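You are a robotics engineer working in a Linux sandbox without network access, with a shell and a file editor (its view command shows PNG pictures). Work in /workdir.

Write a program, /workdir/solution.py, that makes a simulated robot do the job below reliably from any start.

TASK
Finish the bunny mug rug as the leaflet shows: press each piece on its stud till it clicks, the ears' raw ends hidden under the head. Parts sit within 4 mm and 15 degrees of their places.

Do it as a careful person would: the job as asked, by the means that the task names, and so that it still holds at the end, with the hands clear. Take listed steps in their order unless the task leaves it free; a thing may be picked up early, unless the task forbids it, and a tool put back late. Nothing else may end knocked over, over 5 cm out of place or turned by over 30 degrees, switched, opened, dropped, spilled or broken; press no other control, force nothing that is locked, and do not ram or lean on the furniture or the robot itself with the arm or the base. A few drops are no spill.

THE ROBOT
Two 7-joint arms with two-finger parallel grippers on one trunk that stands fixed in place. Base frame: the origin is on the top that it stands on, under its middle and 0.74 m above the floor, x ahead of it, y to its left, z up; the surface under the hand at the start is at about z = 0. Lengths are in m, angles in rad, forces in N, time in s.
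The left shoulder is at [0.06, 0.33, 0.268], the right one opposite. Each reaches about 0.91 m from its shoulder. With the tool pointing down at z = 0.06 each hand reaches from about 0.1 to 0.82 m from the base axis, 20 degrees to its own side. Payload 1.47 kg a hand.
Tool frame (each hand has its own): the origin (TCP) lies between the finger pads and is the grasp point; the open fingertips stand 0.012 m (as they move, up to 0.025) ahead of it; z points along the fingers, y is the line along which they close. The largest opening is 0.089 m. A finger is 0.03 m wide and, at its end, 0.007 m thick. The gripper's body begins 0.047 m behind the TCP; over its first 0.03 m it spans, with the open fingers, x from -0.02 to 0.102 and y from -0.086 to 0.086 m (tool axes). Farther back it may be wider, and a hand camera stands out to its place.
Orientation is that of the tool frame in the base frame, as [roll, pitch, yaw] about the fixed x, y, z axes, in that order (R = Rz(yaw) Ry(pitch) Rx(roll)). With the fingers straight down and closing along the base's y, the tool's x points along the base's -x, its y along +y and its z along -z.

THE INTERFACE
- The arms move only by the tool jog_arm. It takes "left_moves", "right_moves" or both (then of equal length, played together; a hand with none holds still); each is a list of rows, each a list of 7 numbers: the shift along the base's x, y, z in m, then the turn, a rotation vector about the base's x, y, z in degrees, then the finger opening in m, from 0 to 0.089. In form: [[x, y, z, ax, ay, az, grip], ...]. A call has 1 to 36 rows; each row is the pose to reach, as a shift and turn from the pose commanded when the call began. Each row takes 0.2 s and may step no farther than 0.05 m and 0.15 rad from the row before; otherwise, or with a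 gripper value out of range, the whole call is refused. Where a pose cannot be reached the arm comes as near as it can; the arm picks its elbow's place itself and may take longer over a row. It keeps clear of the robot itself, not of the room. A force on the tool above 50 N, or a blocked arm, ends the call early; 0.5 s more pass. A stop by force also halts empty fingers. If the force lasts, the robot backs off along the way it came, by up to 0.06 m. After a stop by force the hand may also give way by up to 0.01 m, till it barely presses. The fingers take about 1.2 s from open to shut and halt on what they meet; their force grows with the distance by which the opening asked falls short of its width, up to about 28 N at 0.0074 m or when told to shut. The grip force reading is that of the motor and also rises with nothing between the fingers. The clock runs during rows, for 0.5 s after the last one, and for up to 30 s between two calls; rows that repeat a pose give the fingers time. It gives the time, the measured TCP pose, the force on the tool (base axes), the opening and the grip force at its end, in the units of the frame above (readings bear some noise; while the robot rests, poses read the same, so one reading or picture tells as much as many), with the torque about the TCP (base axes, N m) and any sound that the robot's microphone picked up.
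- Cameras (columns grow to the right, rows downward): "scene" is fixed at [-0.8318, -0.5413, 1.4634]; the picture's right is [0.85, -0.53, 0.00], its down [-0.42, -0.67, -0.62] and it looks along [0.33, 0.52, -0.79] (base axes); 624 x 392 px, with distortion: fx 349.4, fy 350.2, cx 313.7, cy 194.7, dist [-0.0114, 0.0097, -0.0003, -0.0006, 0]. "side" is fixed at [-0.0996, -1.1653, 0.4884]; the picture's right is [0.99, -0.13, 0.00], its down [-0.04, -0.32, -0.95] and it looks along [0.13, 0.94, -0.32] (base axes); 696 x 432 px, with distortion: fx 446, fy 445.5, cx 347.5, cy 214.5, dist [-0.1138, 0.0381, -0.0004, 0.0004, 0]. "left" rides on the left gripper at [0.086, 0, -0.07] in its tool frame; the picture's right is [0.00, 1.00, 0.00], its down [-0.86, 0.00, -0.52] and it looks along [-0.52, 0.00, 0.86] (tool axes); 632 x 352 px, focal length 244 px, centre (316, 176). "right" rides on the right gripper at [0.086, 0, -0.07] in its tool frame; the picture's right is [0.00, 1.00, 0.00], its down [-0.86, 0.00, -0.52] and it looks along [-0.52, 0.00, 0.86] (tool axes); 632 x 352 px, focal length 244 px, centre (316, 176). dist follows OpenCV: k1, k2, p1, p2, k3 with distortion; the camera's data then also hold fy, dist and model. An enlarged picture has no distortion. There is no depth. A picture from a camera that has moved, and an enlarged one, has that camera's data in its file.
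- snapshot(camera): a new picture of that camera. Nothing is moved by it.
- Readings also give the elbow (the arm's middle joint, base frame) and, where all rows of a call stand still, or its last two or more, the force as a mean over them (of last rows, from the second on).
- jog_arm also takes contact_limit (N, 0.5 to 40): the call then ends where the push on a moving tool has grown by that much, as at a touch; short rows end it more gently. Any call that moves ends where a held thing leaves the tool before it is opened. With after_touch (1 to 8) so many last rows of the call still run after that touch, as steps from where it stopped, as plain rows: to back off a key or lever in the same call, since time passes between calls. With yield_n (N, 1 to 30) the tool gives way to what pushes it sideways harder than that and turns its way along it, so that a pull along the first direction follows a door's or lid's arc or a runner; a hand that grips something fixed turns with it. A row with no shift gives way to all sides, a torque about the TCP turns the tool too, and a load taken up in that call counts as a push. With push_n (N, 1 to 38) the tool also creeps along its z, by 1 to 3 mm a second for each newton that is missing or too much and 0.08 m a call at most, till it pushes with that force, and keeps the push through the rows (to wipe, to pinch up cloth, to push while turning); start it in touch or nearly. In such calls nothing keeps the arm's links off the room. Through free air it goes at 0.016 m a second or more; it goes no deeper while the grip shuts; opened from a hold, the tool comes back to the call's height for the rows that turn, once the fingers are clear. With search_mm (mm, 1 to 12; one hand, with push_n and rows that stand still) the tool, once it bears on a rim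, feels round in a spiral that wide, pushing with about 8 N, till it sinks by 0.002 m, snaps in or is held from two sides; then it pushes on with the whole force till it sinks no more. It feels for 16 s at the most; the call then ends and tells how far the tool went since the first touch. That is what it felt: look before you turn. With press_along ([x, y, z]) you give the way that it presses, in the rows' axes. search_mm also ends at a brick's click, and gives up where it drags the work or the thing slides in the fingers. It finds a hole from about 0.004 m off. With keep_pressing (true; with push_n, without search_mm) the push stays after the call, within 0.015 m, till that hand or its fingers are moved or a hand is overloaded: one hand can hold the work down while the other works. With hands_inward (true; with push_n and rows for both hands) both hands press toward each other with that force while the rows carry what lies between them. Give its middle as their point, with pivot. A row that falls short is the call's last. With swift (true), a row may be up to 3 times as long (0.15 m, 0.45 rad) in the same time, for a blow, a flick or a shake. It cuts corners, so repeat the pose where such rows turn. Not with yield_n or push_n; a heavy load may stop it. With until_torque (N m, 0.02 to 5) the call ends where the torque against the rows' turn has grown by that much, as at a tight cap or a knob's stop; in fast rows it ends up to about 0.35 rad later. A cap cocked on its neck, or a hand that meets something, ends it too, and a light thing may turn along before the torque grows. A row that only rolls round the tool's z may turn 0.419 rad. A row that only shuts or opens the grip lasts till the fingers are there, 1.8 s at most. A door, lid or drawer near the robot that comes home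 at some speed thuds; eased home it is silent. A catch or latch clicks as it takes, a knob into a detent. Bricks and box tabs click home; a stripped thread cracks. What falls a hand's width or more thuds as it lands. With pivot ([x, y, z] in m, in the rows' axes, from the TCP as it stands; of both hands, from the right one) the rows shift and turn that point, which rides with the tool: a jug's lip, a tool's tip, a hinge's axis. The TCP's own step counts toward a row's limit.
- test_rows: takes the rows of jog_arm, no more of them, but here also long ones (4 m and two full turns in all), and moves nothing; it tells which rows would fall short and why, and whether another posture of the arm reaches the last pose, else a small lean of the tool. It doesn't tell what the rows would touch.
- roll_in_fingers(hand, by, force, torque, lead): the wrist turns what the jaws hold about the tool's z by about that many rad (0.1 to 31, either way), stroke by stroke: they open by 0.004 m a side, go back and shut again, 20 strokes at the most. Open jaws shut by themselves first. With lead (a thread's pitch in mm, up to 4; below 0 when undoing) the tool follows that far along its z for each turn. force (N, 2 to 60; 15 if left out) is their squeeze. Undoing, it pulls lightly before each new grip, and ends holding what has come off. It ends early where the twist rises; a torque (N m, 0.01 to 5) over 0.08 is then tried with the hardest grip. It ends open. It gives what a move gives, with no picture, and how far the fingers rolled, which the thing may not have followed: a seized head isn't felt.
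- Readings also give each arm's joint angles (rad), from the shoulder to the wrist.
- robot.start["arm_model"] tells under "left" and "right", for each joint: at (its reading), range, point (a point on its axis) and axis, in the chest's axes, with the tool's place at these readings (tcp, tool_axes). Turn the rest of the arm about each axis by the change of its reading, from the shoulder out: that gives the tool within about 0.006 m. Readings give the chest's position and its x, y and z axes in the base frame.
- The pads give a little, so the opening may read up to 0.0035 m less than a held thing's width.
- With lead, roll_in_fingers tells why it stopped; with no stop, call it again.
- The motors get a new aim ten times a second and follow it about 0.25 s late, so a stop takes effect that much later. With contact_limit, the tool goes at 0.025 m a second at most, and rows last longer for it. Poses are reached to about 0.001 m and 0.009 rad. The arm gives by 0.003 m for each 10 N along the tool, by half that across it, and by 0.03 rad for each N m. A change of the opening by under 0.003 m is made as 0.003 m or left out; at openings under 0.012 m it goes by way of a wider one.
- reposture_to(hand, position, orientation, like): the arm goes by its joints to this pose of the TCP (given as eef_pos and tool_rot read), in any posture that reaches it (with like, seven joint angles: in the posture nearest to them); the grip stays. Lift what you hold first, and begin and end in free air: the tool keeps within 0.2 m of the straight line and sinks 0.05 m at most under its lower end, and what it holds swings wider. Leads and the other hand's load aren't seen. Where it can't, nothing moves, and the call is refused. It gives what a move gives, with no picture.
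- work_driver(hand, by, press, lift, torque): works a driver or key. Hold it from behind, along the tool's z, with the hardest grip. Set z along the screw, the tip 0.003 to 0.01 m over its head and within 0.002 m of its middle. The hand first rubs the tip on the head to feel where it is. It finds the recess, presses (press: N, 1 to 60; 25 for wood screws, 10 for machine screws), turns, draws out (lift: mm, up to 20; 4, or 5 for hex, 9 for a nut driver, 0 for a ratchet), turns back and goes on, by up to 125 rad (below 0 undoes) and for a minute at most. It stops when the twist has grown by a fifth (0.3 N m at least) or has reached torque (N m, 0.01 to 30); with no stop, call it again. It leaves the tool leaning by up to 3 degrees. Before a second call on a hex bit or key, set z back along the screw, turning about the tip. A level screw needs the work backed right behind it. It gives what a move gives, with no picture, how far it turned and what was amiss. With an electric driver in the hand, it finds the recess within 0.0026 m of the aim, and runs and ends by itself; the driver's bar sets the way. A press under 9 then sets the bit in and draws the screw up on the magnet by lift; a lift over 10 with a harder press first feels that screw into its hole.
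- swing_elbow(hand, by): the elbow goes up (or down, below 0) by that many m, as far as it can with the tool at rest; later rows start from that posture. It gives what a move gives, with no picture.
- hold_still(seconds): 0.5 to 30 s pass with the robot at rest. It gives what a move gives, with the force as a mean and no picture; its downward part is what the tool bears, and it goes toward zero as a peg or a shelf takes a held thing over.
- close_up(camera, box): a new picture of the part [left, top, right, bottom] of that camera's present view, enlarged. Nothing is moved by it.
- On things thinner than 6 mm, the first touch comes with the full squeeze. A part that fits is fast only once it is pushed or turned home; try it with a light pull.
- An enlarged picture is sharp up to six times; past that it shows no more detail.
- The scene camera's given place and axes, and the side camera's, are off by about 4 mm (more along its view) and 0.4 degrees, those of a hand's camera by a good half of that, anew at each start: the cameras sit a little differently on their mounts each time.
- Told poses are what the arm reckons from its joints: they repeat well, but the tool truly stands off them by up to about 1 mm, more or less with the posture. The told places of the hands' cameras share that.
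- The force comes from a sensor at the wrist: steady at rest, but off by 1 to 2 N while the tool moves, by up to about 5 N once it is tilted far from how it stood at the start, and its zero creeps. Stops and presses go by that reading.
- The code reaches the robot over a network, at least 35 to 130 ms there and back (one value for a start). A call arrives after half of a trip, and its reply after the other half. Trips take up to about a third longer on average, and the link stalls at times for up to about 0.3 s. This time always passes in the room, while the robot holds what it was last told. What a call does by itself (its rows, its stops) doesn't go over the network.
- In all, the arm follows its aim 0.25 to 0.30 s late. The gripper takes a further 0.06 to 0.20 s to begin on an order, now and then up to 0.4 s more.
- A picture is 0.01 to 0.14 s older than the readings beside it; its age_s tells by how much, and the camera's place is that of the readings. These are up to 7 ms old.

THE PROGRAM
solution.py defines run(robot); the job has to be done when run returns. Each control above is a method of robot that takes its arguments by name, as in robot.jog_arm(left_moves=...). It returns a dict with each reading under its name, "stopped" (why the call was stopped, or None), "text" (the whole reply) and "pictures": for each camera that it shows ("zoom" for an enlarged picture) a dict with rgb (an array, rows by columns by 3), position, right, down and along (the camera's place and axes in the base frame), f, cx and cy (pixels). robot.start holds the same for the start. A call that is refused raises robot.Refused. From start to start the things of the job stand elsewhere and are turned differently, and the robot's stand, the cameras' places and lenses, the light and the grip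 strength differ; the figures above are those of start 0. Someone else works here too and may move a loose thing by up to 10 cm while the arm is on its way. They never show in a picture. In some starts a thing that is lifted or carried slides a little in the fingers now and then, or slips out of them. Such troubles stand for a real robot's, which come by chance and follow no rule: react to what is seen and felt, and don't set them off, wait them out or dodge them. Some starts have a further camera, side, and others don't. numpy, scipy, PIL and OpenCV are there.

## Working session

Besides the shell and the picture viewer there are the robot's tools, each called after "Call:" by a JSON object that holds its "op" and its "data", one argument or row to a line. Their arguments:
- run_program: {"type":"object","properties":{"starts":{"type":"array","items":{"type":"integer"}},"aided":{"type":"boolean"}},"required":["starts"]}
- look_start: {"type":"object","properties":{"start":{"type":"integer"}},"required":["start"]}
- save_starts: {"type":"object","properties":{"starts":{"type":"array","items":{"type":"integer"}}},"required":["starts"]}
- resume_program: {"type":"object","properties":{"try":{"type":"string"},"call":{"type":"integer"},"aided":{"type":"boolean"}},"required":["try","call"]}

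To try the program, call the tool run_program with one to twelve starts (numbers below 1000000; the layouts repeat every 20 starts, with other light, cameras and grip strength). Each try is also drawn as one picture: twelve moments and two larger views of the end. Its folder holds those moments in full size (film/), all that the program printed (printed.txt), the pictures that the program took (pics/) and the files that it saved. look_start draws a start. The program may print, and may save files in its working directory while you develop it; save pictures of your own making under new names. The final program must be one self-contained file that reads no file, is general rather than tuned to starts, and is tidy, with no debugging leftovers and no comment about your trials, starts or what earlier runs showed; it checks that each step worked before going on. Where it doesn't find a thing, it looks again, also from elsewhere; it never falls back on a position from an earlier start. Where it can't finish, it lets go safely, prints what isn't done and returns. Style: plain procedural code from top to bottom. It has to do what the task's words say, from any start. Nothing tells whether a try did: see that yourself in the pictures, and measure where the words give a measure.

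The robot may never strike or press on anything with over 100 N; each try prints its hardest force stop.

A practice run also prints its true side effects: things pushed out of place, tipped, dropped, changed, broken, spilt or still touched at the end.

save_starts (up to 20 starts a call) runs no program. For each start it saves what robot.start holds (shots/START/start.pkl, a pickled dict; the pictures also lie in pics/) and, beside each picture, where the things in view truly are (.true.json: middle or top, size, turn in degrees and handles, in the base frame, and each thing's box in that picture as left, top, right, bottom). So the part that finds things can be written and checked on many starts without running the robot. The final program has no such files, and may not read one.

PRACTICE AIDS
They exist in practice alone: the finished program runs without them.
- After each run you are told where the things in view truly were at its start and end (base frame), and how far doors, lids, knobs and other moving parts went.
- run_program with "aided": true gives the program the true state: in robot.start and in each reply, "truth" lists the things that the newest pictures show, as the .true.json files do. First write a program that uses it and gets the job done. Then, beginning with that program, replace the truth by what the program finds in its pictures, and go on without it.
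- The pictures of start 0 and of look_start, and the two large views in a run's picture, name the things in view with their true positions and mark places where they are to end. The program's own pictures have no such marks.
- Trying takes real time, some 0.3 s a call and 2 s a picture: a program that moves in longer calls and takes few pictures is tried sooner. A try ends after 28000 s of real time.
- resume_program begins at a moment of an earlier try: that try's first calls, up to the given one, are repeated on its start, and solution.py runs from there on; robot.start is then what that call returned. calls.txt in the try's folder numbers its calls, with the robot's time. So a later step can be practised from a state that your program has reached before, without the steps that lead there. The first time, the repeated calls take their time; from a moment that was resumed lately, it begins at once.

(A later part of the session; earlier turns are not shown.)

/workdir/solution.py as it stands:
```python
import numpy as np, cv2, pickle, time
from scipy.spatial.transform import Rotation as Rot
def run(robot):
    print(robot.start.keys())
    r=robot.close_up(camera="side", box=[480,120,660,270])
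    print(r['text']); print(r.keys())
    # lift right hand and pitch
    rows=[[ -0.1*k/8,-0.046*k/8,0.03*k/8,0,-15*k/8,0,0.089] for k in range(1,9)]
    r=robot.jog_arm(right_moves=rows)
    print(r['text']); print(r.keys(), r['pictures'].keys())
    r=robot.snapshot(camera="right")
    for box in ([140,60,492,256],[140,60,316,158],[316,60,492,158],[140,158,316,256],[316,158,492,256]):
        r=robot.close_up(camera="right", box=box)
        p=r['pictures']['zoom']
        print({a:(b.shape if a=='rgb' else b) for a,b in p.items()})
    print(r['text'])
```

```bash
cd /workdir; ls -R runs | head -50; cat runs/002_start0/printed.txt | head -40; cat runs/002_start0/calls.txt
```

```text
runs:
002_start0

runs/002_start0:
calls.txt
film
film.png
pics
printed.txt
solution.py

runs/002_start0/film:
00_0s.png
01_0s.png
02_0s.png
03_0s.png
04_0s.png
05_0s.png
06_3s.png
07_3s.png
08_3s.png
09_3s.png
10_3s.png
11_3s.png

runs/002_start0/pics:
000_left.json
000_left.png
000_right.json
000_right.png
000_scene.json
000_scene.png
000_side.json
000_side.png
001_zoom.json
001_zoom.png
003_right.json
003_right.png
004_zoom.json
004_zoom.png
005_zoom.json
005_zoom.png
006_zoom.json
006_zoom.png
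007_zoom.json
007_zoom.png
008_zoom.json
008_zoom.png
dict_keys(['stopped', 'text', 'time_s', 'left_eef_pos', 'left_tool_rot', 'left_wrist_force', 'left_ft_torque', 'left_width', 'left_gripper_force', 'left_joint angles', 'left_elbow', 'right_eef_pos', 'right_tool_rot', 'right_wrist_force', 'right_ft_torque', 'right_width', 'right_gripper_force', 'right_joint angles', 'right_elbow', 'chest position', 'chest axes', 'truth', 'pictures', 'arm_model'])
2.74 times; it has an f, cx and cy of its own
dict_keys(['stopped', 'text', '2.74 times; it has an f, cx and cy of its own', 'truth', 'pictures'])
time_s: 2.3
left_eef_pos: [0.3757, 0.4246, 0.3254]
left_tool_rot: [-3.141, 0.0, 3.141]
left_wrist_force: [0.0, -0.2, 0.1]
left_ft_torque: [0.02, 0.0, 0.0]
left_width: 0.0888
left_gripper_force: 0.0
left_joint angles: [-0.918, -0.586, 0.464, 2.229, 0.253, 1.454, 2.588]
left_elbow: [0.004, 0.2181, 0.5379]
right_eef_pos: [0.3621, -0.0303, 0.3062]
right_tool_rot: [3.139, 0.26, 3.14]
right_wrist_force: [-0.3, -0.1, 0.1]
right_ft_torque: [0.02, -0.03, 0.0]
right_width: 0.0888
right_gripper_force: 0.0
right_joint angles: [0.592, -0.332, 0.25, 2.199, -0.124, 1.089, -2.257]
right_elbow: [0.014, -0.3459, 0.562]
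right joints allow a turn about the tool's z of: [6.109, -0.873]
chest position: [-0.0, -0.0001, 0.2678]
chest axes: [[1.0, 0.0, 0.0], [0.0, 1.0, 0.0], [0.0, 0.0, 1.0]]
dict_keys(['stopped', 'text', 'time_s', 'left_eef_pos', 'left_tool_rot', 'left_wrist_force', 'left_ft_torque', 'left_width', 'left_gripper_force', 'left_joint angles', 'left_elbow', 'right_eef_pos', 'right_tool_rot', 'right_wrist_force', 'right_ft_torque', 'right_width', 'right_gripper_force', 'right_joint angles', 'right_elbow', "right joints allow a turn about the tool's z of", 'chest position', 'chest axes', 'truth', 'pictures']) dict_keys([])
{'position': array([ 0.2621, -0.0294,  0.3521]), 'right': array([0.0026, 1.    , 0.0027]), 'down': array([ 0.695 , -0.0038,  0.7191]), 'along': array([ 0.7191,  0.    , -0.695 ]), 'f': 438.4, 'cx': 316.0, 'cy': 208.3, 'age_s': 0.02, 'rgb': (352, 632, 3)}
{'position': array([ 0.2623, -0.0293,  0.352 ]), 'right': array([0.0029, 1.    , 0.0023]), 'down': array([ 0.6957, -0.0036,  0.7184]), 'along': array([ 7.184e-01, -5.000e-04, -6.957e-01]), 'f': 876.8, 'cx': 632.0, 'cy': 416.6, 'age_s': 0.03, 'rgb': (352, 632, 3)}
{'position': array([ 0.2623, -0.0293,  0.3521]), 'right': array([0.0029, 1.    , 0.0023]), 'down': array([ 0.6958, -0.0037,  0.7183]), 'along': array([ 7.183e-01, -5.000e-04, -6.958e-01]), 'f': 876.8, 'cx': 0.0, 'cy': 416.6, 'age_s': 0.033, 'rgb': (352, 632, 3)}
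{'position': array([ 0.2624, -0.0293,  0.3521]), 'right': array([0.0029, 1.    , 0.0022]), 'down': array([ 0.6959, -0.0036,  0.7182]), 'along': array([ 7.182e-01, -5.000e-04, -6.959e-01]), 'f': 876.8, 'cx': 632.0, 'cy': 64.7, 'age_s': 0.036, 'rgb': (352, 632, 3)}
{'position': array([ 0.2624, -0.0293,  0.3521]), 'right': array([0.0029, 1.    , 0.0022]), 'down': array([ 0.6959, -0.0036,  0.7182]), 'along': array([ 7.182e-01, -6.000e-04, -6.959e-01]), 'f': 876.8, 'cx': 0.0, 'cy': 64.7, 'age_s': 0.05, 'rgb': (352, 632, 3)}
3.59 times; it has an f, cx and cy of its own
1 0.1 s close_up
2 2.3 s jog_arm
3 2.3 s snapshot
4 2.4 s close_up
5 2.6 s close_up
6 2.7 s close_up
7 2.8 s close_up
8 2.9 s close_up
```

View /workdir/runs/002_start0/pics/003_right.png

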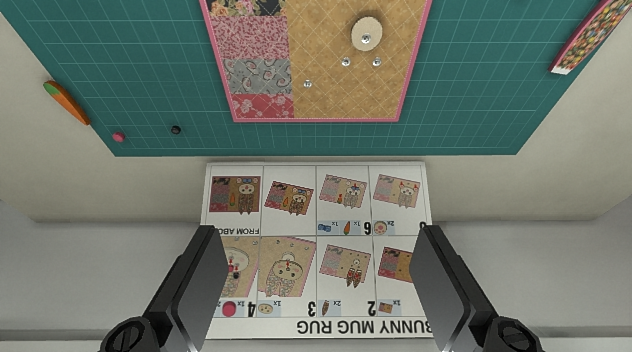

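View /workdir/runs/002_start0/pics/001_zoom.png

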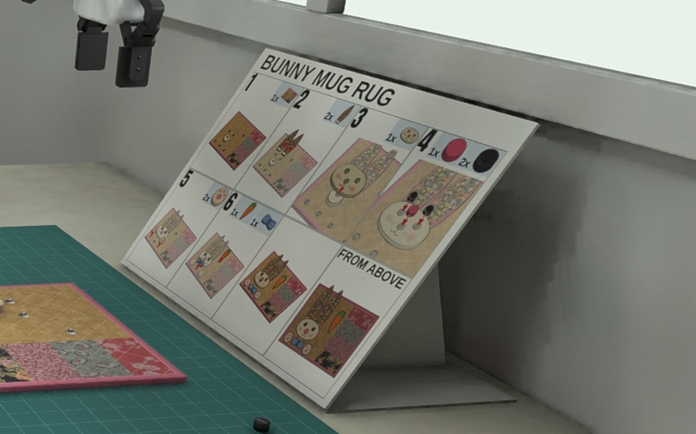

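View /workdir/runs/002_start0/film.png

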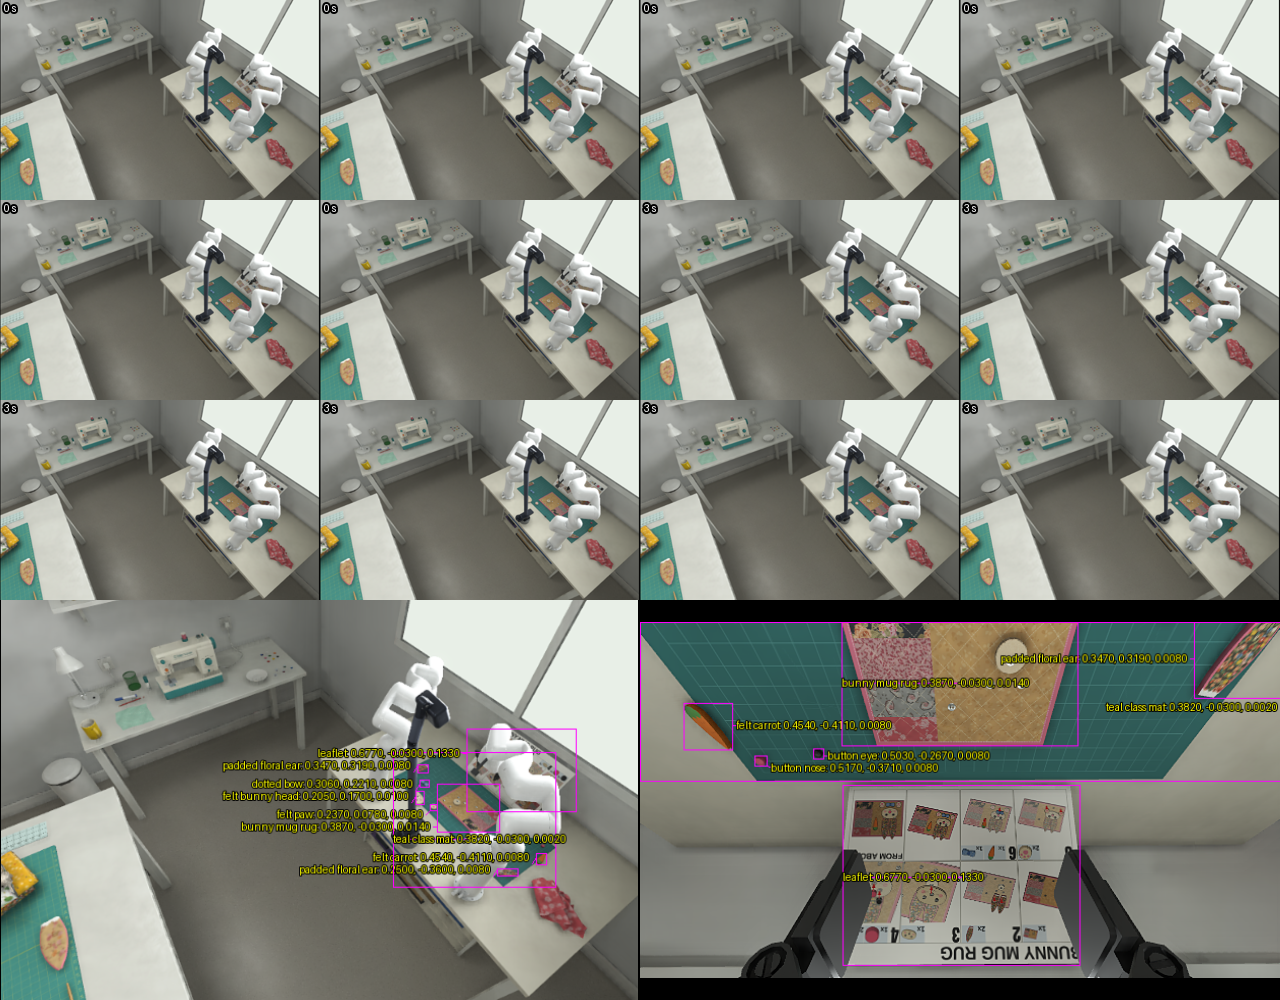

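```bash
cd /workdir; cat > dev/lib0.py <<'EOF'
import numpy as np, cv2, pickle, time
from scipy.spatial.transform import Rotation as Rot
S={}
def pose(hand):
    r=S['last']
    return np.array(r[hand+'_eef_pos']), Rot.from_euler('xyz',r[hand+'_tool_rot'])
def down(yaw=0,pitch=0):
    return Rot.from_euler('z',yaw,degrees=True)*Rot.from_euler('y',pitch,degrees=True)*Rot.from_euler('xyz',[np.pi,0,np.pi])
def jog(robot,hand,rows,**k):
    r=robot.jog_arm(**{hand+'_moves':[list(map(float,x)) for x in rows]},**k)
    S['last']=r
    return r
def goto(robot,hand,p,R,grip,step=0.04,**k):
    p0,R0=pose(hand)
    d=np.array(p)-p0; rv=(R*R0.inv()).as_rotvec()
    n=int(max(1,np.ceil(np.linalg.norm(d)/step),np.ceil(np.linalg.norm(rv)/0.13)))
    rows=[[*(d*i/n),*np.degrees(rv*i/n),grip] for i in range(1,n+1)]
    r=jog(robot,hand,rows+[rows[-1]],**k)
    return r
EOF
cat dev/lib0.py > solution.py; cat >> solution.py <<'EOF'
def run(robot):
    S['last']=robot.start
    r=goto(robot,'right',[0.46,-0.03,0.33],down(0,-40),0.089)
    print(r['text'])
    robot.snapshot(camera='right')
    for y in (0,1):
        for x in range(4):
            pass
    r=goto(robot,'right',[0.48,-0.03,0.30],down(0,-35),0.089)
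    r=robot.snapshot(camera='right')
    for x in range(4):
        for y in range(3):
            robot.close_up(camera='right',box=[100+x*108,20+y*70,100+x*108+126,20+y*70+70])
    r=goto(robot,'right',[0.36,-0.03,0.16],down(0,25),0.089)
    print(r['text'])
    r=robot.snapshot(camera='right')
    r=goto(robot,'right',[0.42,0.02,0.14],down(0,0),0.089)
    r=robot.snapshot(camera='right')
EOF
```

```text
(no output)
```

Call:
{"op": "run_program", "data": {
  "starts": [0],
  "aided": true
}}

```text
start 0: the program ran to its end; ended at 8 s after 20 calls; force stops 0; side effects: none; picture: runs/003_start0/film.png
truly, at the start (base frame, m): padded floral ear middle [0.347, 0.319, 0.008], turned 81.0 degrees; padded floral ear middle [0.25, -0.36, 0.008], turned -135.0 degrees; felt paw middle [0.237, 0.078, 0.008], turned -52.0 degrees; felt paw middle [0.244, -0.227, 0.008], turned -134.0 degrees; dotted bow middle [0.306, 0.221, 0.008], turned 98.0 degrees; felt carrot middle [0.454, -0.411, 0.008], turned 101.0 degrees; felt bunny head middle [0.205, 0.17, 0.01], turned 79.0 degrees; button eye middle [0.503, -0.267, 0.008], turned 88.0 degrees; button eye middle [0.199, -0.085, 0.008], turned 29.0 degrees; button nose middle [0.517, -0.371, 0.008], turned -160.0 degrees; bunny mug rug middle [0.387, -0.03, 0.014], turned -90.0 degrees; leaflet middle [0.677, -0.03, 0.133], turned -90.0 degrees; teal class mat middle [0.382, -0.03, 0.002], turned -90.0 degrees
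truly, at the end (base frame, m): padded floral ear middle [0.347, 0.319, 0.008], turned 81.0 degrees; padded floral ear middle [0.25, -0.36, 0.008], turned -135.0 degrees; felt paw middle [0.237, 0.078, 0.008], turned -52.0 degrees; felt paw middle [0.244, -0.227, 0.008], turned -134.0 degrees; dotted bow middle [0.306, 0.221, 0.008], turned 98.0 degrees; felt carrot middle [0.454, -0.411, 0.008], turned 101.0 degrees; felt bunny head middle [0.205, 0.17, 0.01], turned 79.0 degrees; button eye middle [0.503, -0.267, 0.008], turned 88.0 degrees; button eye middle [0.199, -0.085, 0.008], turned 29.0 degrees; button nose middle [0.517, -0.371, 0.008], turned -160.0 degrees; bunny mug rug middle [0.387, -0.03, 0.014], turned -90.0 degrees; teal class mat middle [0.382, -0.03, 0.002], turned -90.0 degrees; leaflet middle [0.677, -0.03, 0.133], turned -90.0 degrees
time_s: 2.0
left_eef_pos: [0.3757, 0.4246, 0.3254]
left_tool_rot: [-3.141, 0.0, 3.141]
left_wrist_force: [0.0, 0.0, 0.0]
left_ft_torque: [-0.01, 0.01, 0.0]
left_width: 0.0888
left_gripper_force: 0.0
left_joint angles: [-0.918, -0.586, 0.464, 2.229, 0.253, 1.454, 2.588]
left_elbow: [0.004, 0.2181, 0.5379]
right_eef_pos: [0.46, -0.0307, 0.3295]
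right_tool_rot: [-3.139, 0.698, -3.141]
right_wrist_force: [-0.3, 0.5, 0.2]
right_ft_torque: [-0.05, -0.02, -0.05]
right_width: 0.0888
right_gripper_force: 0.0
right_joint angles: [0.517, -0.281, 0.255, 2.251, -0.621, 0.737, -1.983]
right_elbow: [0.025, -0.3349, 0.564]
right joints allow a turn about the tool's z of: [6.109, -1.047]
chest position: [-0.0, -0.0001, 0.2678]
chest axes: [[1.0, 0.0, 0.0], [0.0, 1.0, 0.0], [0.0, 0.0, 1.0]]
time_s: 6.6
left_eef_pos: [0.3757, 0.4246, 0.3254]
left_tool_rot: [-3.141, 0.0, 3.141]
left_wrist_force: [0.0, -0.1, 0.0]
left_ft_torque: [0.02, 0.01, 0.0]
left_width: 0.0888
left_gripper_force: 0.2
left_joint angles: [-0.918, -0.586, 0.464, 2.229, 0.253, 1.454, 2.588]
left_elbow: [0.004, 0.2181, 0.5379]
right_eef_pos: [0.3606, -0.0298, 0.1603]
right_tool_rot: [3.138, -0.44, -3.138]
right_wrist_force: [0.2, -0.4, 0.5]
right_ft_torque: [0.06, -0.01, -0.02]
right_width: 0.0888
right_gripper_force: 0.2
right_joint angles: [0.522, 0.199, 0.131, 1.988, 0.246, 1.319, -2.594]
right_elbow: [0.151, -0.27, 0.5451]
right joints allow a turn about the tool's z of: [5.76, -0.524]
chest position: [-0.0, -0.0001, 0.2678]
chest axes: [[1.0, 0.0, 0.0], [0.0, 1.0, 0.0], [0.0, 0.0, 1.0]]
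```

```bash
cd /workdir; ls runs/003_start0/pics/*.png; python3 -c "
import cv2,numpy as np,glob
f=sorted(glob.glob('runs/003_start0/pics/*zoom.png'))
im=[cv2.imread(x) for x in f]
M=np.hstack([np.vstack([i[:,:542] for i in im[3*x:3*x+3]]) for x in range(4)])
M=M[::-1,::-1]
cv2.imwrite('dev/leaf.png',M); print(M.shape)
f=sorted(glob.glob('runs/003_start0/pics/*right.png'))[1:]
im=[cv2.imread(x) for x in f]
cv2.imwrite('dev/v.png',np.vstack([np.hstack(im[:2]),np.hstack(im[2:])]))
"
```

```text
runs/003_start0/pics/000_left.png
runs/003_start0/pics/000_right.png
runs/003_start0/pics/000_scene.png
runs/003_start0/pics/000_side.png
runs/003_start0/pics/002_right.png
runs/003_start0/pics/004_right.png
runs/003_start0/pics/005_zoom.png
runs/003_start0/pics/006_zoom.png
runs/003_start0/pics/007_zoom.png
runs/003_start0/pics/008_zoom.png
runs/003_start0/pics/009_zoom.png
runs/003_start0/pics/010_zoom.png
runs/003_start0/pics/011_zoom.png
runs/003_start0/pics/012_zoom.png
runs/003_start0/pics/013_zoom.png
runs/003_start0/pics/014_zoom.png
runs/003_start0/pics/015_zoom.png
runs/003_start0/pics/016_zoom.png
runs/003_start0/pics/019_right.png
runs/003_start0/pics/021_right.png
(1056, 2168, 3)
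```

View /workdir/dev/leaf.png

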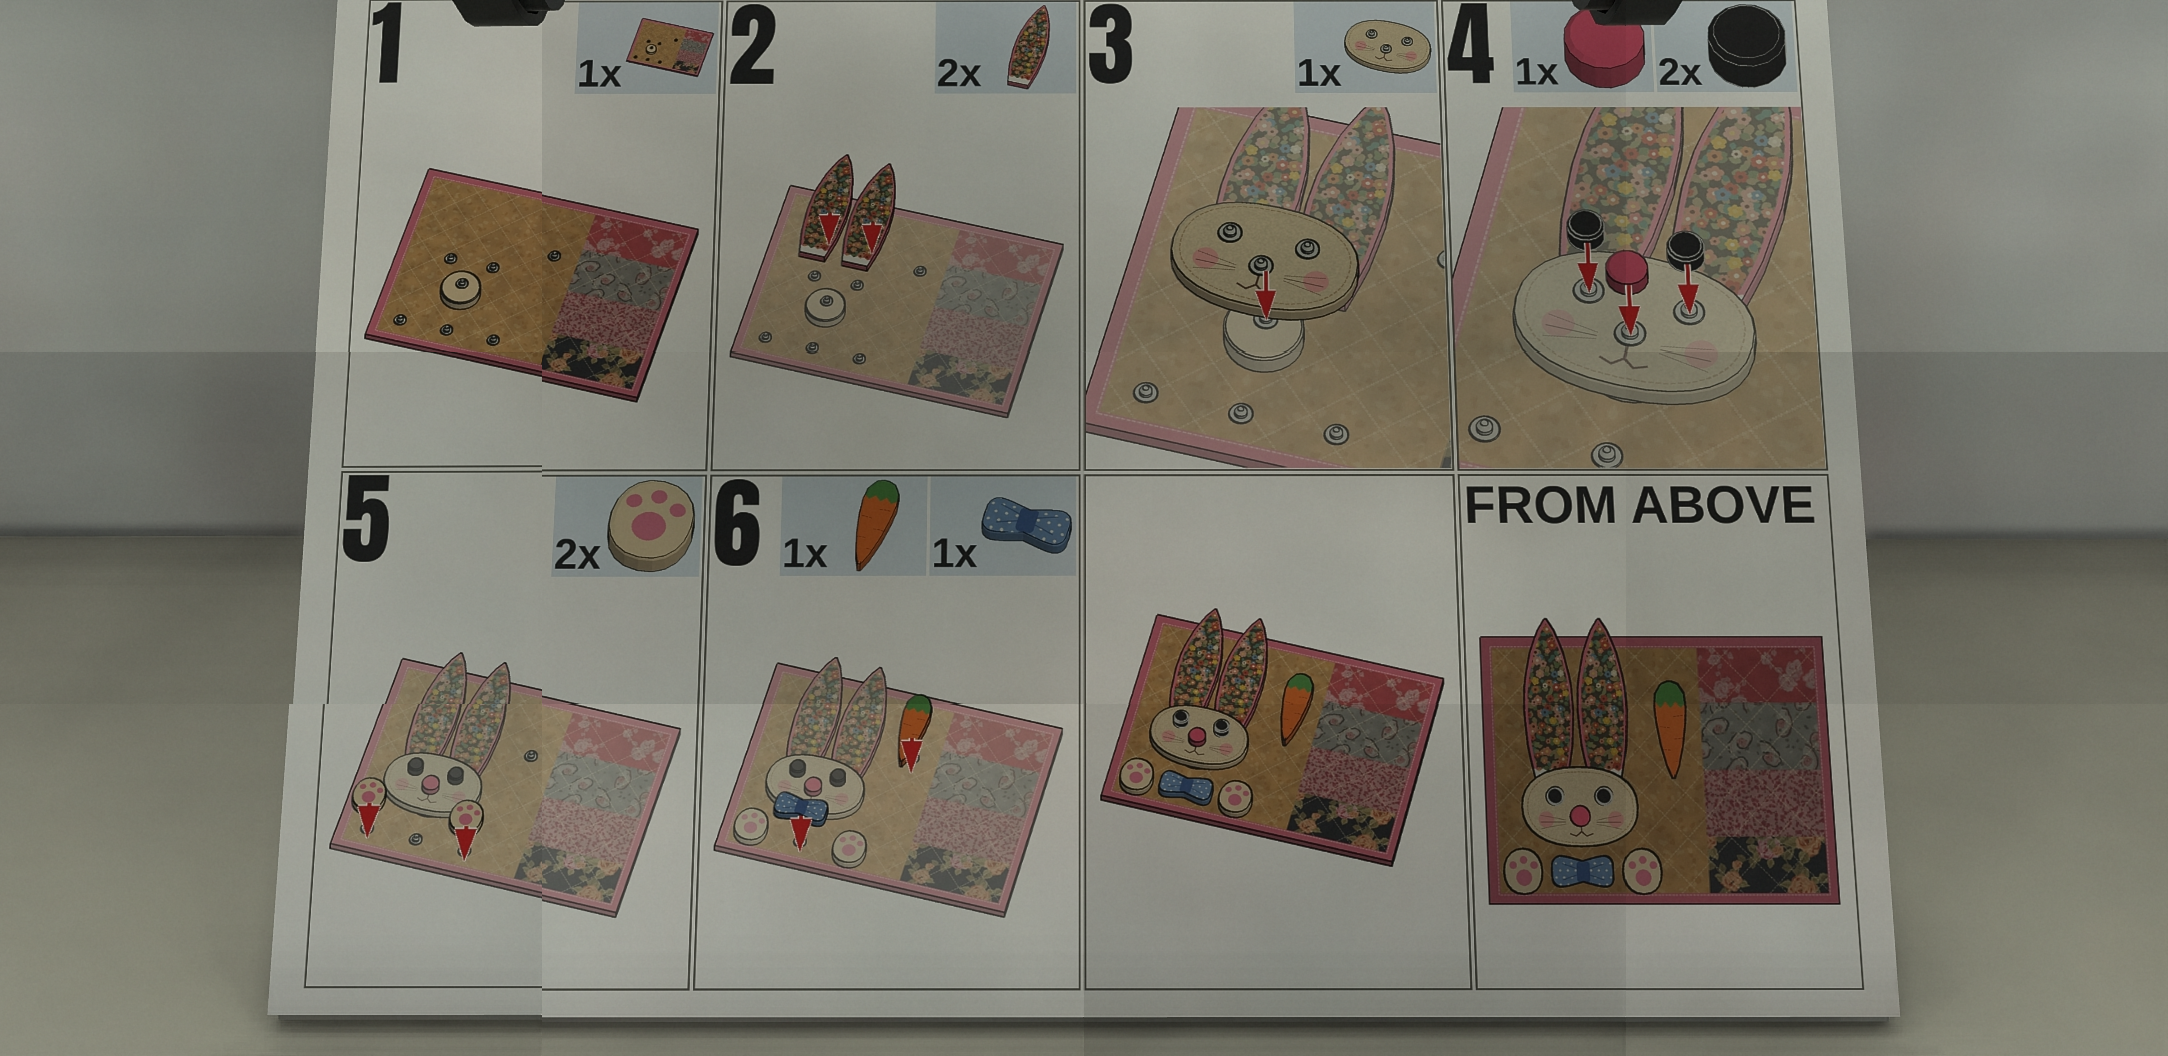

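View /workdir/dev/v.png

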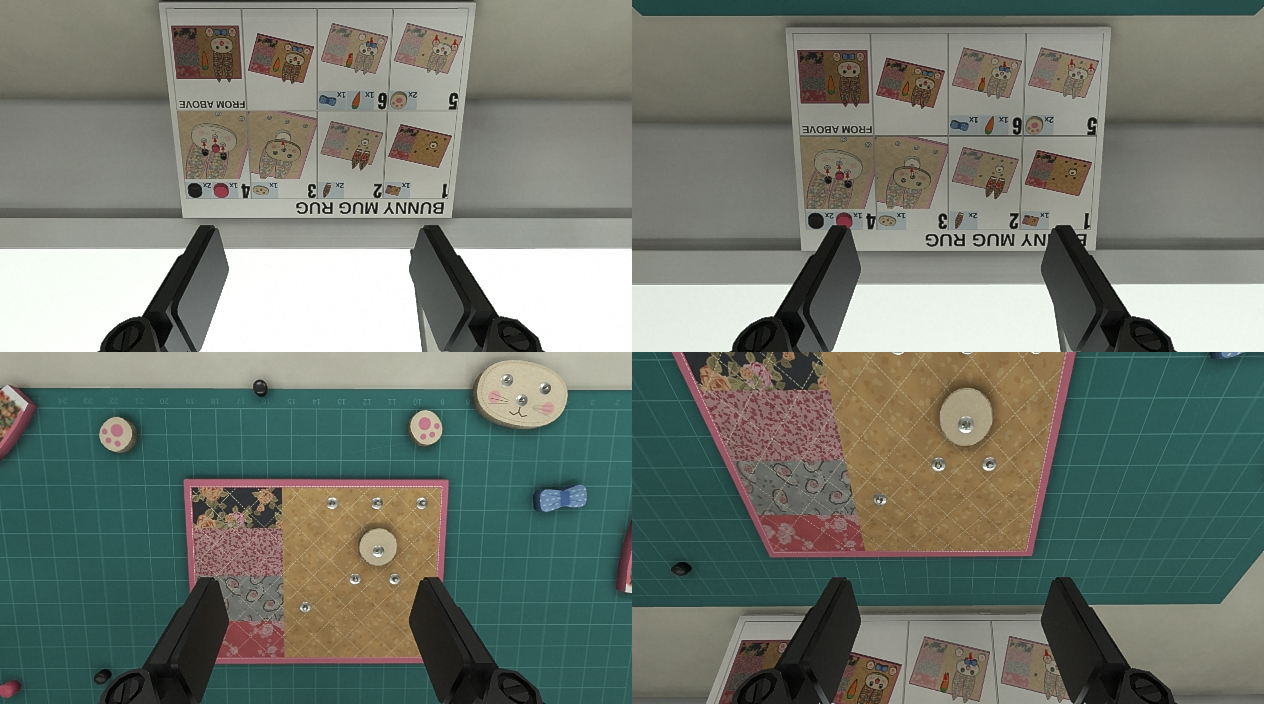

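```bash
cd /workdir; python3 -c "
import cv2,numpy as np,glob,pickle,json
ims=[]
for s in range(20):
    d=pickle.load(open(f'shots/{s}/start.pkl','rb'))
    T=json.load(open(f'shots/{s}/pics/000_scene.true.json'))['things']
    g=lambda n:[(t['centre'],t['yaw']) for t in T if n in t['name']]
    print(s,d['left_eef_pos'],d['left_tool_rot'],d['right_eef_pos'],d['right_tool_rot'],g('mug rug'),g('leaflet'),list(d['pictures']), d['pictures']['right']['rgb'].shape,d['pictures']['right']['f'],d['pictures']['left']['f'], 'dist' in d['pictures']['right'], d['chest position'])
    im=d['pictures']['right']['rgb'][...,::-1]
    im=cv2.resize(im,(474,264),interpolation=cv2.INTER_AREA)
    cv2.putText(im,str(s),(5,20),0,0.7,(0,0,255),2)
    ims.append(im)
cv2.imwrite('dev/v.png',np.vstack([np.hstack(ims[i:i+4]) for i in range(0,20,4)]))
"
```

```text
0 [0.3757, 0.4246, 0.3255] [-3.141, 0.0, 3.141] [0.4622, 0.0162, 0.2766] [3.141, 0.0, 3.141] [([0.387, -0.03, 0.014], -90.0)] [([0.677, -0.03, 0.133], -90.0)] ['scene', 'right', 'left', 'side'] (352, 632, 3) 244.2 244.2 False [-0.0, -0.0001, 0.2678]
1 [0.4115, 0.3354, 0.2931] [3.14, 0.002, -3.14] [0.4625, -0.0187, 0.2992] [-3.142, 0.0, 3.142] [([0.387, -0.03, 0.014], -90.0)] [([0.677, -0.03, 0.133], -90.0)] ['scene', 'right', 'left', 'side'] (352, 632, 3) 244.2 244.2 False [0.0001, -0.0002, 0.2681]
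2 [0.3788, 0.2666, 0.3212] [-3.141, -0.002, -3.14] [0.4327, -0.1643, 0.2737] [-3.14, -0.002, 3.14] [([0.387, -0.08, 0.014], -90.0)] [([0.677, -0.08, 0.133], -90.0)] ['scene', 'right', 'left', 'side'] (352, 632, 3) 244.2 244.2 False [0.0, -0.0001, 0.2679]
3 [0.3778, 0.3303, 0.3302] [-3.141, 0.0, -3.14] [0.4606, -0.0421, 0.3466] [-3.14, 0.0, 3.14] [([0.387, -0.03, 0.014], -90.0)] [([0.677, -0.03, 0.133], -90.0)] ['scene', 'right', 'left', 'side'] (352, 632, 3) 244.2 244.2 False [-0.0, 0.0001, 0.2681]
4 [0.425, 0.1836, 0.2538] [-3.141, 0.002, 3.14] [0.341, -0.193, 0.3388] [-3.142, 0.0, -3.142] [([0.387, -0.18, 0.014], -90.0)] [([0.677, -0.18, 0.133], -90.0)] ['scene', 'right', 'left', 'side'] (352, 632, 3) 244.2 244.2 False [0.0001, 0.0001, 0.2679]
5 [0.3514, 0.3013, 0.3479] [-3.142, 0.002, -3.14] [0.4626, 0.0181, 0.344] [-3.14, 0.0, -3.14] [([0.387, 0.02, 0.014], -90.0)] [([0.677, 0.02, 0.133], -90.0)] ['scene', 'right', 'left', 'side'] (352, 632, 3) 244.2 244.2 False [-0.0, -0.0001, 0.2682]
6 [0.3331, 0.4175, 0.3476] [-3.14, -0.002, -3.14] [0.3865, 0.0619, 0.3201] [-3.142, 0.0, 3.141] [([0.387, 0.02, 0.014], -90.0)] [([0.677, 0.02, 0.133], -90.0)] ['scene', 'right', 'left', 'side'] (352, 632, 3) 244.2 244.2 False [0.0002, -0.0, 0.2678]
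7 [0.3994, 0.2337, 0.2971] [3.134, 0.005, 3.138] [0.3811, -0.0909, 0.3281] [-3.142, 0.0, 3.14] [([0.337, -0.08, 0.014], -90.0)] [([0.627, -0.08, 0.133], -90.0)] ['scene', 'right', 'left', 'side'] (352, 632, 3) 244.2 244.2 False [0.0002, 0.0001, 0.2682]
8 [0.4085, 0.3769, 0.26] [-3.14, 0.002, -3.14] [0.3832, -0.0793, 0.3082] [3.141, 0.0, -3.142] [([0.387, 0.02, 0.014], -90.0)] [([0.677, 0.02, 0.133], -90.0)] ['scene', 'right', 'left', 'side'] (352, 632, 3) 244.2 244.2 False [0.0001, -0.0002, 0.2679]
9 [0.4853, 0.2835, 0.2623] [-3.142, 0.0, -3.138] [0.3772, -0.1056, 0.2979] [3.14, 0.0, 3.142] [([0.387, -0.08, 0.014], -90.0)] [([0.679, -0.071, 0.133], -89.0)] ['scene', 'right', 'left', 'side'] (352, 632, 3) 244.2 244.2 False [0.0, -0.0001, 0.2681]
10 [0.4739, 0.3122, 0.271] [-3.141, 0.0, 3.141] [0.3692, -0.1305, 0.3112] [-3.141, 0.0, -3.142] [([0.387, -0.08, 0.014], -90.0)] [([0.677, -0.08, 0.133], -90.0)] ['scene', 'right', 'left', 'side'] (352, 632, 3) 244.2 244.2 False [-0.0001, -0.0001, 0.2679]
11 [0.4273, 0.3204, 0.2454] [3.141, 0.002, 3.14] [0.4467, -0.1215, 0.2835] [3.14, 0.0, -3.14] [([0.387, -0.08, 0.014], -90.0)] [([0.677, -0.08, 0.133], -90.0)] ['scene', 'right', 'left', 'side'] (352, 632, 3) 244.2 244.2 False [-0.0001, -0.0001, 0.2681]
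12 [0.4627, 0.328, 0.253] [-3.14, 0.0, 3.142] [0.3734, -0.1211, 0.3259] [-3.141, 0.0, 3.14] [([0.387, -0.08, 0.014], -90.0)] [([0.677, -0.08, 0.133], -90.0)] ['scene', 'right', 'left', 'side'] (352, 632, 3) 244.2 244.2 False [-0.0002, -0.0, 0.2681]
13 [0.4068, 0.2217, 0.2544] [-3.14, 0.0, -3.14] [0.3823, -0.0847, 0.2935] [-3.141, 0.0, -3.14] [([0.337, -0.13, 0.014], -90.0)] [([0.627, -0.13, 0.133], -90.0)] ['scene', 'right', 'left', 'side'] (352, 632, 3) 244.2 244.2 False [-0.0001, 0.0, 0.2679]
14 [0.3812, 0.2624, 0.3182] [-3.141, 0.0, 3.141] [0.3784, -0.1017, 0.3224] [3.141, 0.0, 3.142] [([0.387, -0.03, 0.014], -90.0)] [([0.681, -0.02, 0.133], -90.0)] ['scene', 'right', 'left', 'side'] (352, 632, 3) 244.2 244.2 False [-0.0, -0.0, 0.268]
15 [0.4109, 0.524, 0.2646] [3.142, 0.002, 3.141] [0.5068, 0.0282, 0.3028] [3.14, 0.0, 3.141] [([0.387, 0.07, 0.014], -90.0)] [([0.677, 0.07, 0.133], -90.0)] ['scene', 'right', 'left', 'side'] (352, 632, 3) 244.2 244.2 False [0.0, 0.0, 0.268]
16 [0.546, 0.3491, 0.2512] [3.141, 0.002, -3.14] [0.3799, -0.0954, 0.3001] [-3.142, 0.0, -3.14] [([0.387, -0.08, 0.014], -90.0)] [([0.677, -0.08, 0.133], -90.0)] ['scene', 'right', 'left', 'side'] (352, 632, 3) 244.2 244.2 False [0.0001, 0.0, 0.268]
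17 [0.4165, 0.3398, 0.272] [3.142, 0.0, 3.141] [0.3878, -0.0553, 0.318] [-3.142, 0.0, -3.142] [([0.387, -0.03, 0.014], -90.0)] [([0.677, -0.03, 0.133], -90.0)] ['scene', 'right', 'left', 'side'] (352, 632, 3) 244.2 244.2 False [0.0001, -0.0, 0.2679]
18 [0.4105, 0.427, 0.3432] [-3.141, 0.0, 3.14] [0.4628, 0.0009, 0.2752] [3.14, 0.0, 3.14] [([0.387, 0.07, 0.014], -90.0)] [([0.677, 0.07, 0.133], -90.0)] ['scene', 'right', 'left', 'side'] (352, 632, 3) 244.2 244.2 False [-0.0001, -0.0001, 0.2678]
19 [0.4747, 0.4434, 0.3291] [3.142, 0.002, 3.141] [0.3888, 0.0467, 0.3249] [-3.139, -0.002, 3.14] [([0.387, 0.02, 0.014], -90.0)] [([0.677, 0.02, 0.133], -90.0)] ['scene', 'right', 'left', 'side'] (352, 632, 3) 244.2 244.2 False [0.0, 0.0001, 0.2681]
```

View /workdir/dev/v.png

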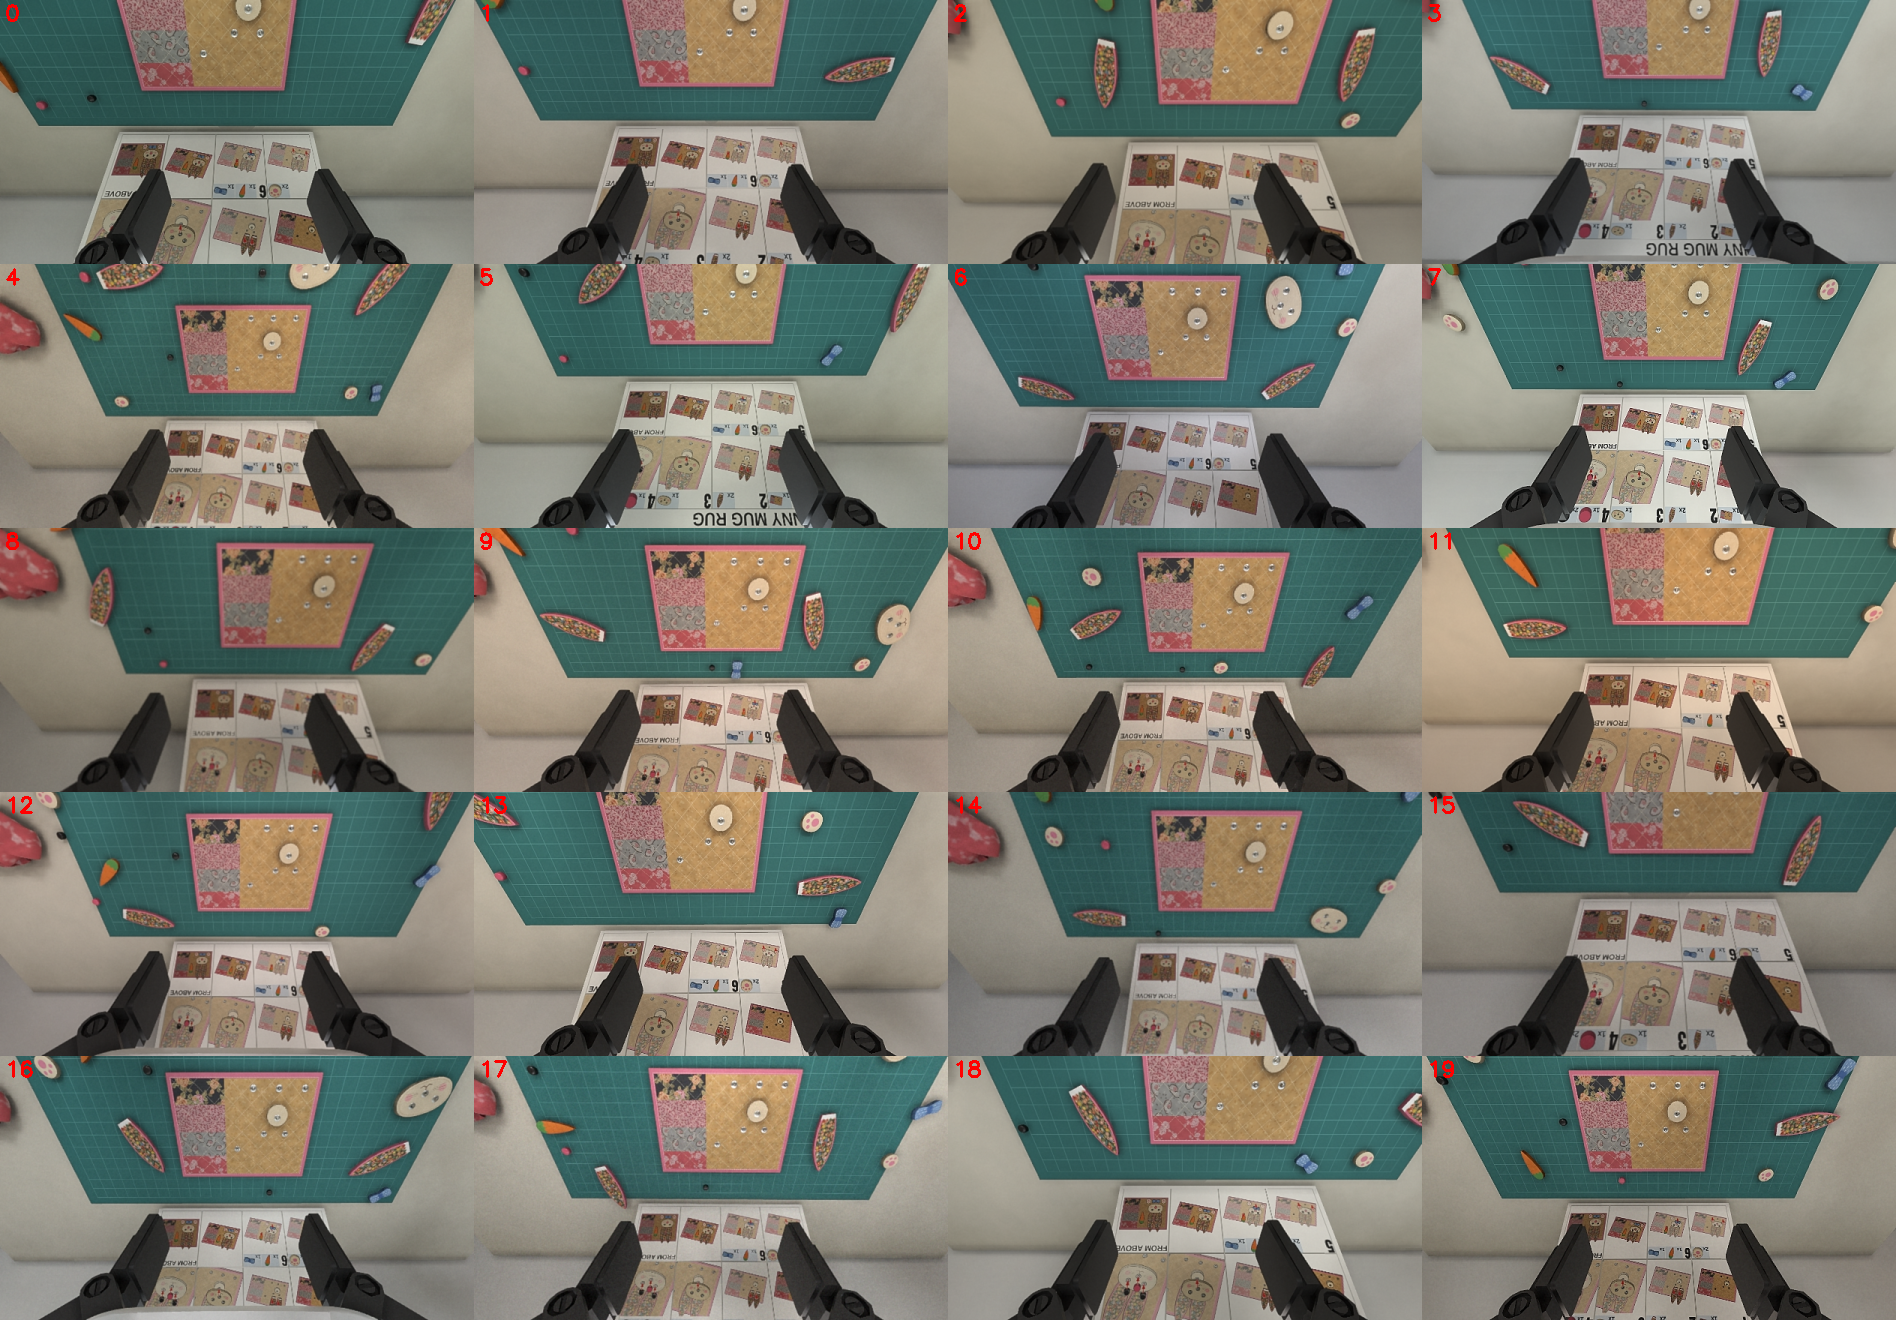

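```bash
cd /workdir; cat > dev/truth.py <<'EOF'
import json,glob
def truth(s):
    out=[]
    for f in glob.glob(f'/workdir/shots/{s%20}/pics/*.true.json'):
        for t in json.load(open(f))['things']:
            if not any(o['name']==t['name'] and o['centre']==t['centre'] for o in out): out.append(t)
    return out
EOF
python3 -c "
import sys; sys.path.insert(0,'dev')
from truth import truth
import numpy as np, cv2
im=np.full((4*330,5*400,3),255,np.uint8)
for s in range(20):
    T=truth(s)
    o=np.array([(s%5)*400+200,(s//5)*330+310])
    P=lambda x,y:(int(o[0]-y*330),int(o[1]-x*380*330/380))
    cv2.circle(im,P(0,0),5,(0,0,0),-1);cv2.circle(im,P(0.06,.33),15,(0,0,0),1);cv2.circle(im,P(0.06,-.33),15,(0,0,0),1)
    cv2.putText(im,str(s)+' n=%d'%len(T),(o[0]-180,o[1]-280),0,.6,(0,0,0),1)
    for t in T:
        a=np.radians(t['yaw']);R=np.array([[np.cos(a),-np.sin(a)],[np.sin(a),np.cos(a)]])
        c=np.array([[1,1],[1,-1],[-1,-1],[-1,1]])*np.array(t['size'][:2])/2@R.T+t['centre'][:2]
        col={'ear':(200,0,200),'paw':(0,150,150),'bow':(255,0,0),'rot':(0,120,255),'ead':(0,160,0),'eye':(0,0,0),'ose':(0,0,255)}.get(t['name'][-3:],(150,150,150))
        cv2.polylines(im,[np.array([P(*p) for p in c])],True,col,1+(t['tilt']>0))
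cv2.imwrite('dev/v.png',im)
print([ (s,t['name'],t['tilt']) for s in range(20) for t in truth(s) if t['tilt']])
print(set(k for s in range(20) for t in truth(s) for k in t), set(t['name'] for s in range(20) for t in truth(s)))
"
```

```text
[(0, 'felt carrot', 10), (3, 'felt paw', 7), (5, 'padded floral ear', 7), (6, 'felt carrot', 6), (7, 'felt carrot', 14), (8, 'dotted bow', 6), (12, 'felt bunny head', 3), (12, 'button eye', 16), (17, 'dotted bow', 5), (18, 'felt carrot', 4)]
{'yaw', 'name', 'centre', 'size', 'tilt', 'foot_top_z', 'box'} {'felt bunny head', 'teal class mat', 'bunny mug rug', 'felt paw', 'felt carrot', 'padded floral ear', 'button eye', 'leaflet', 'dotted bow', 'button nose'}
```

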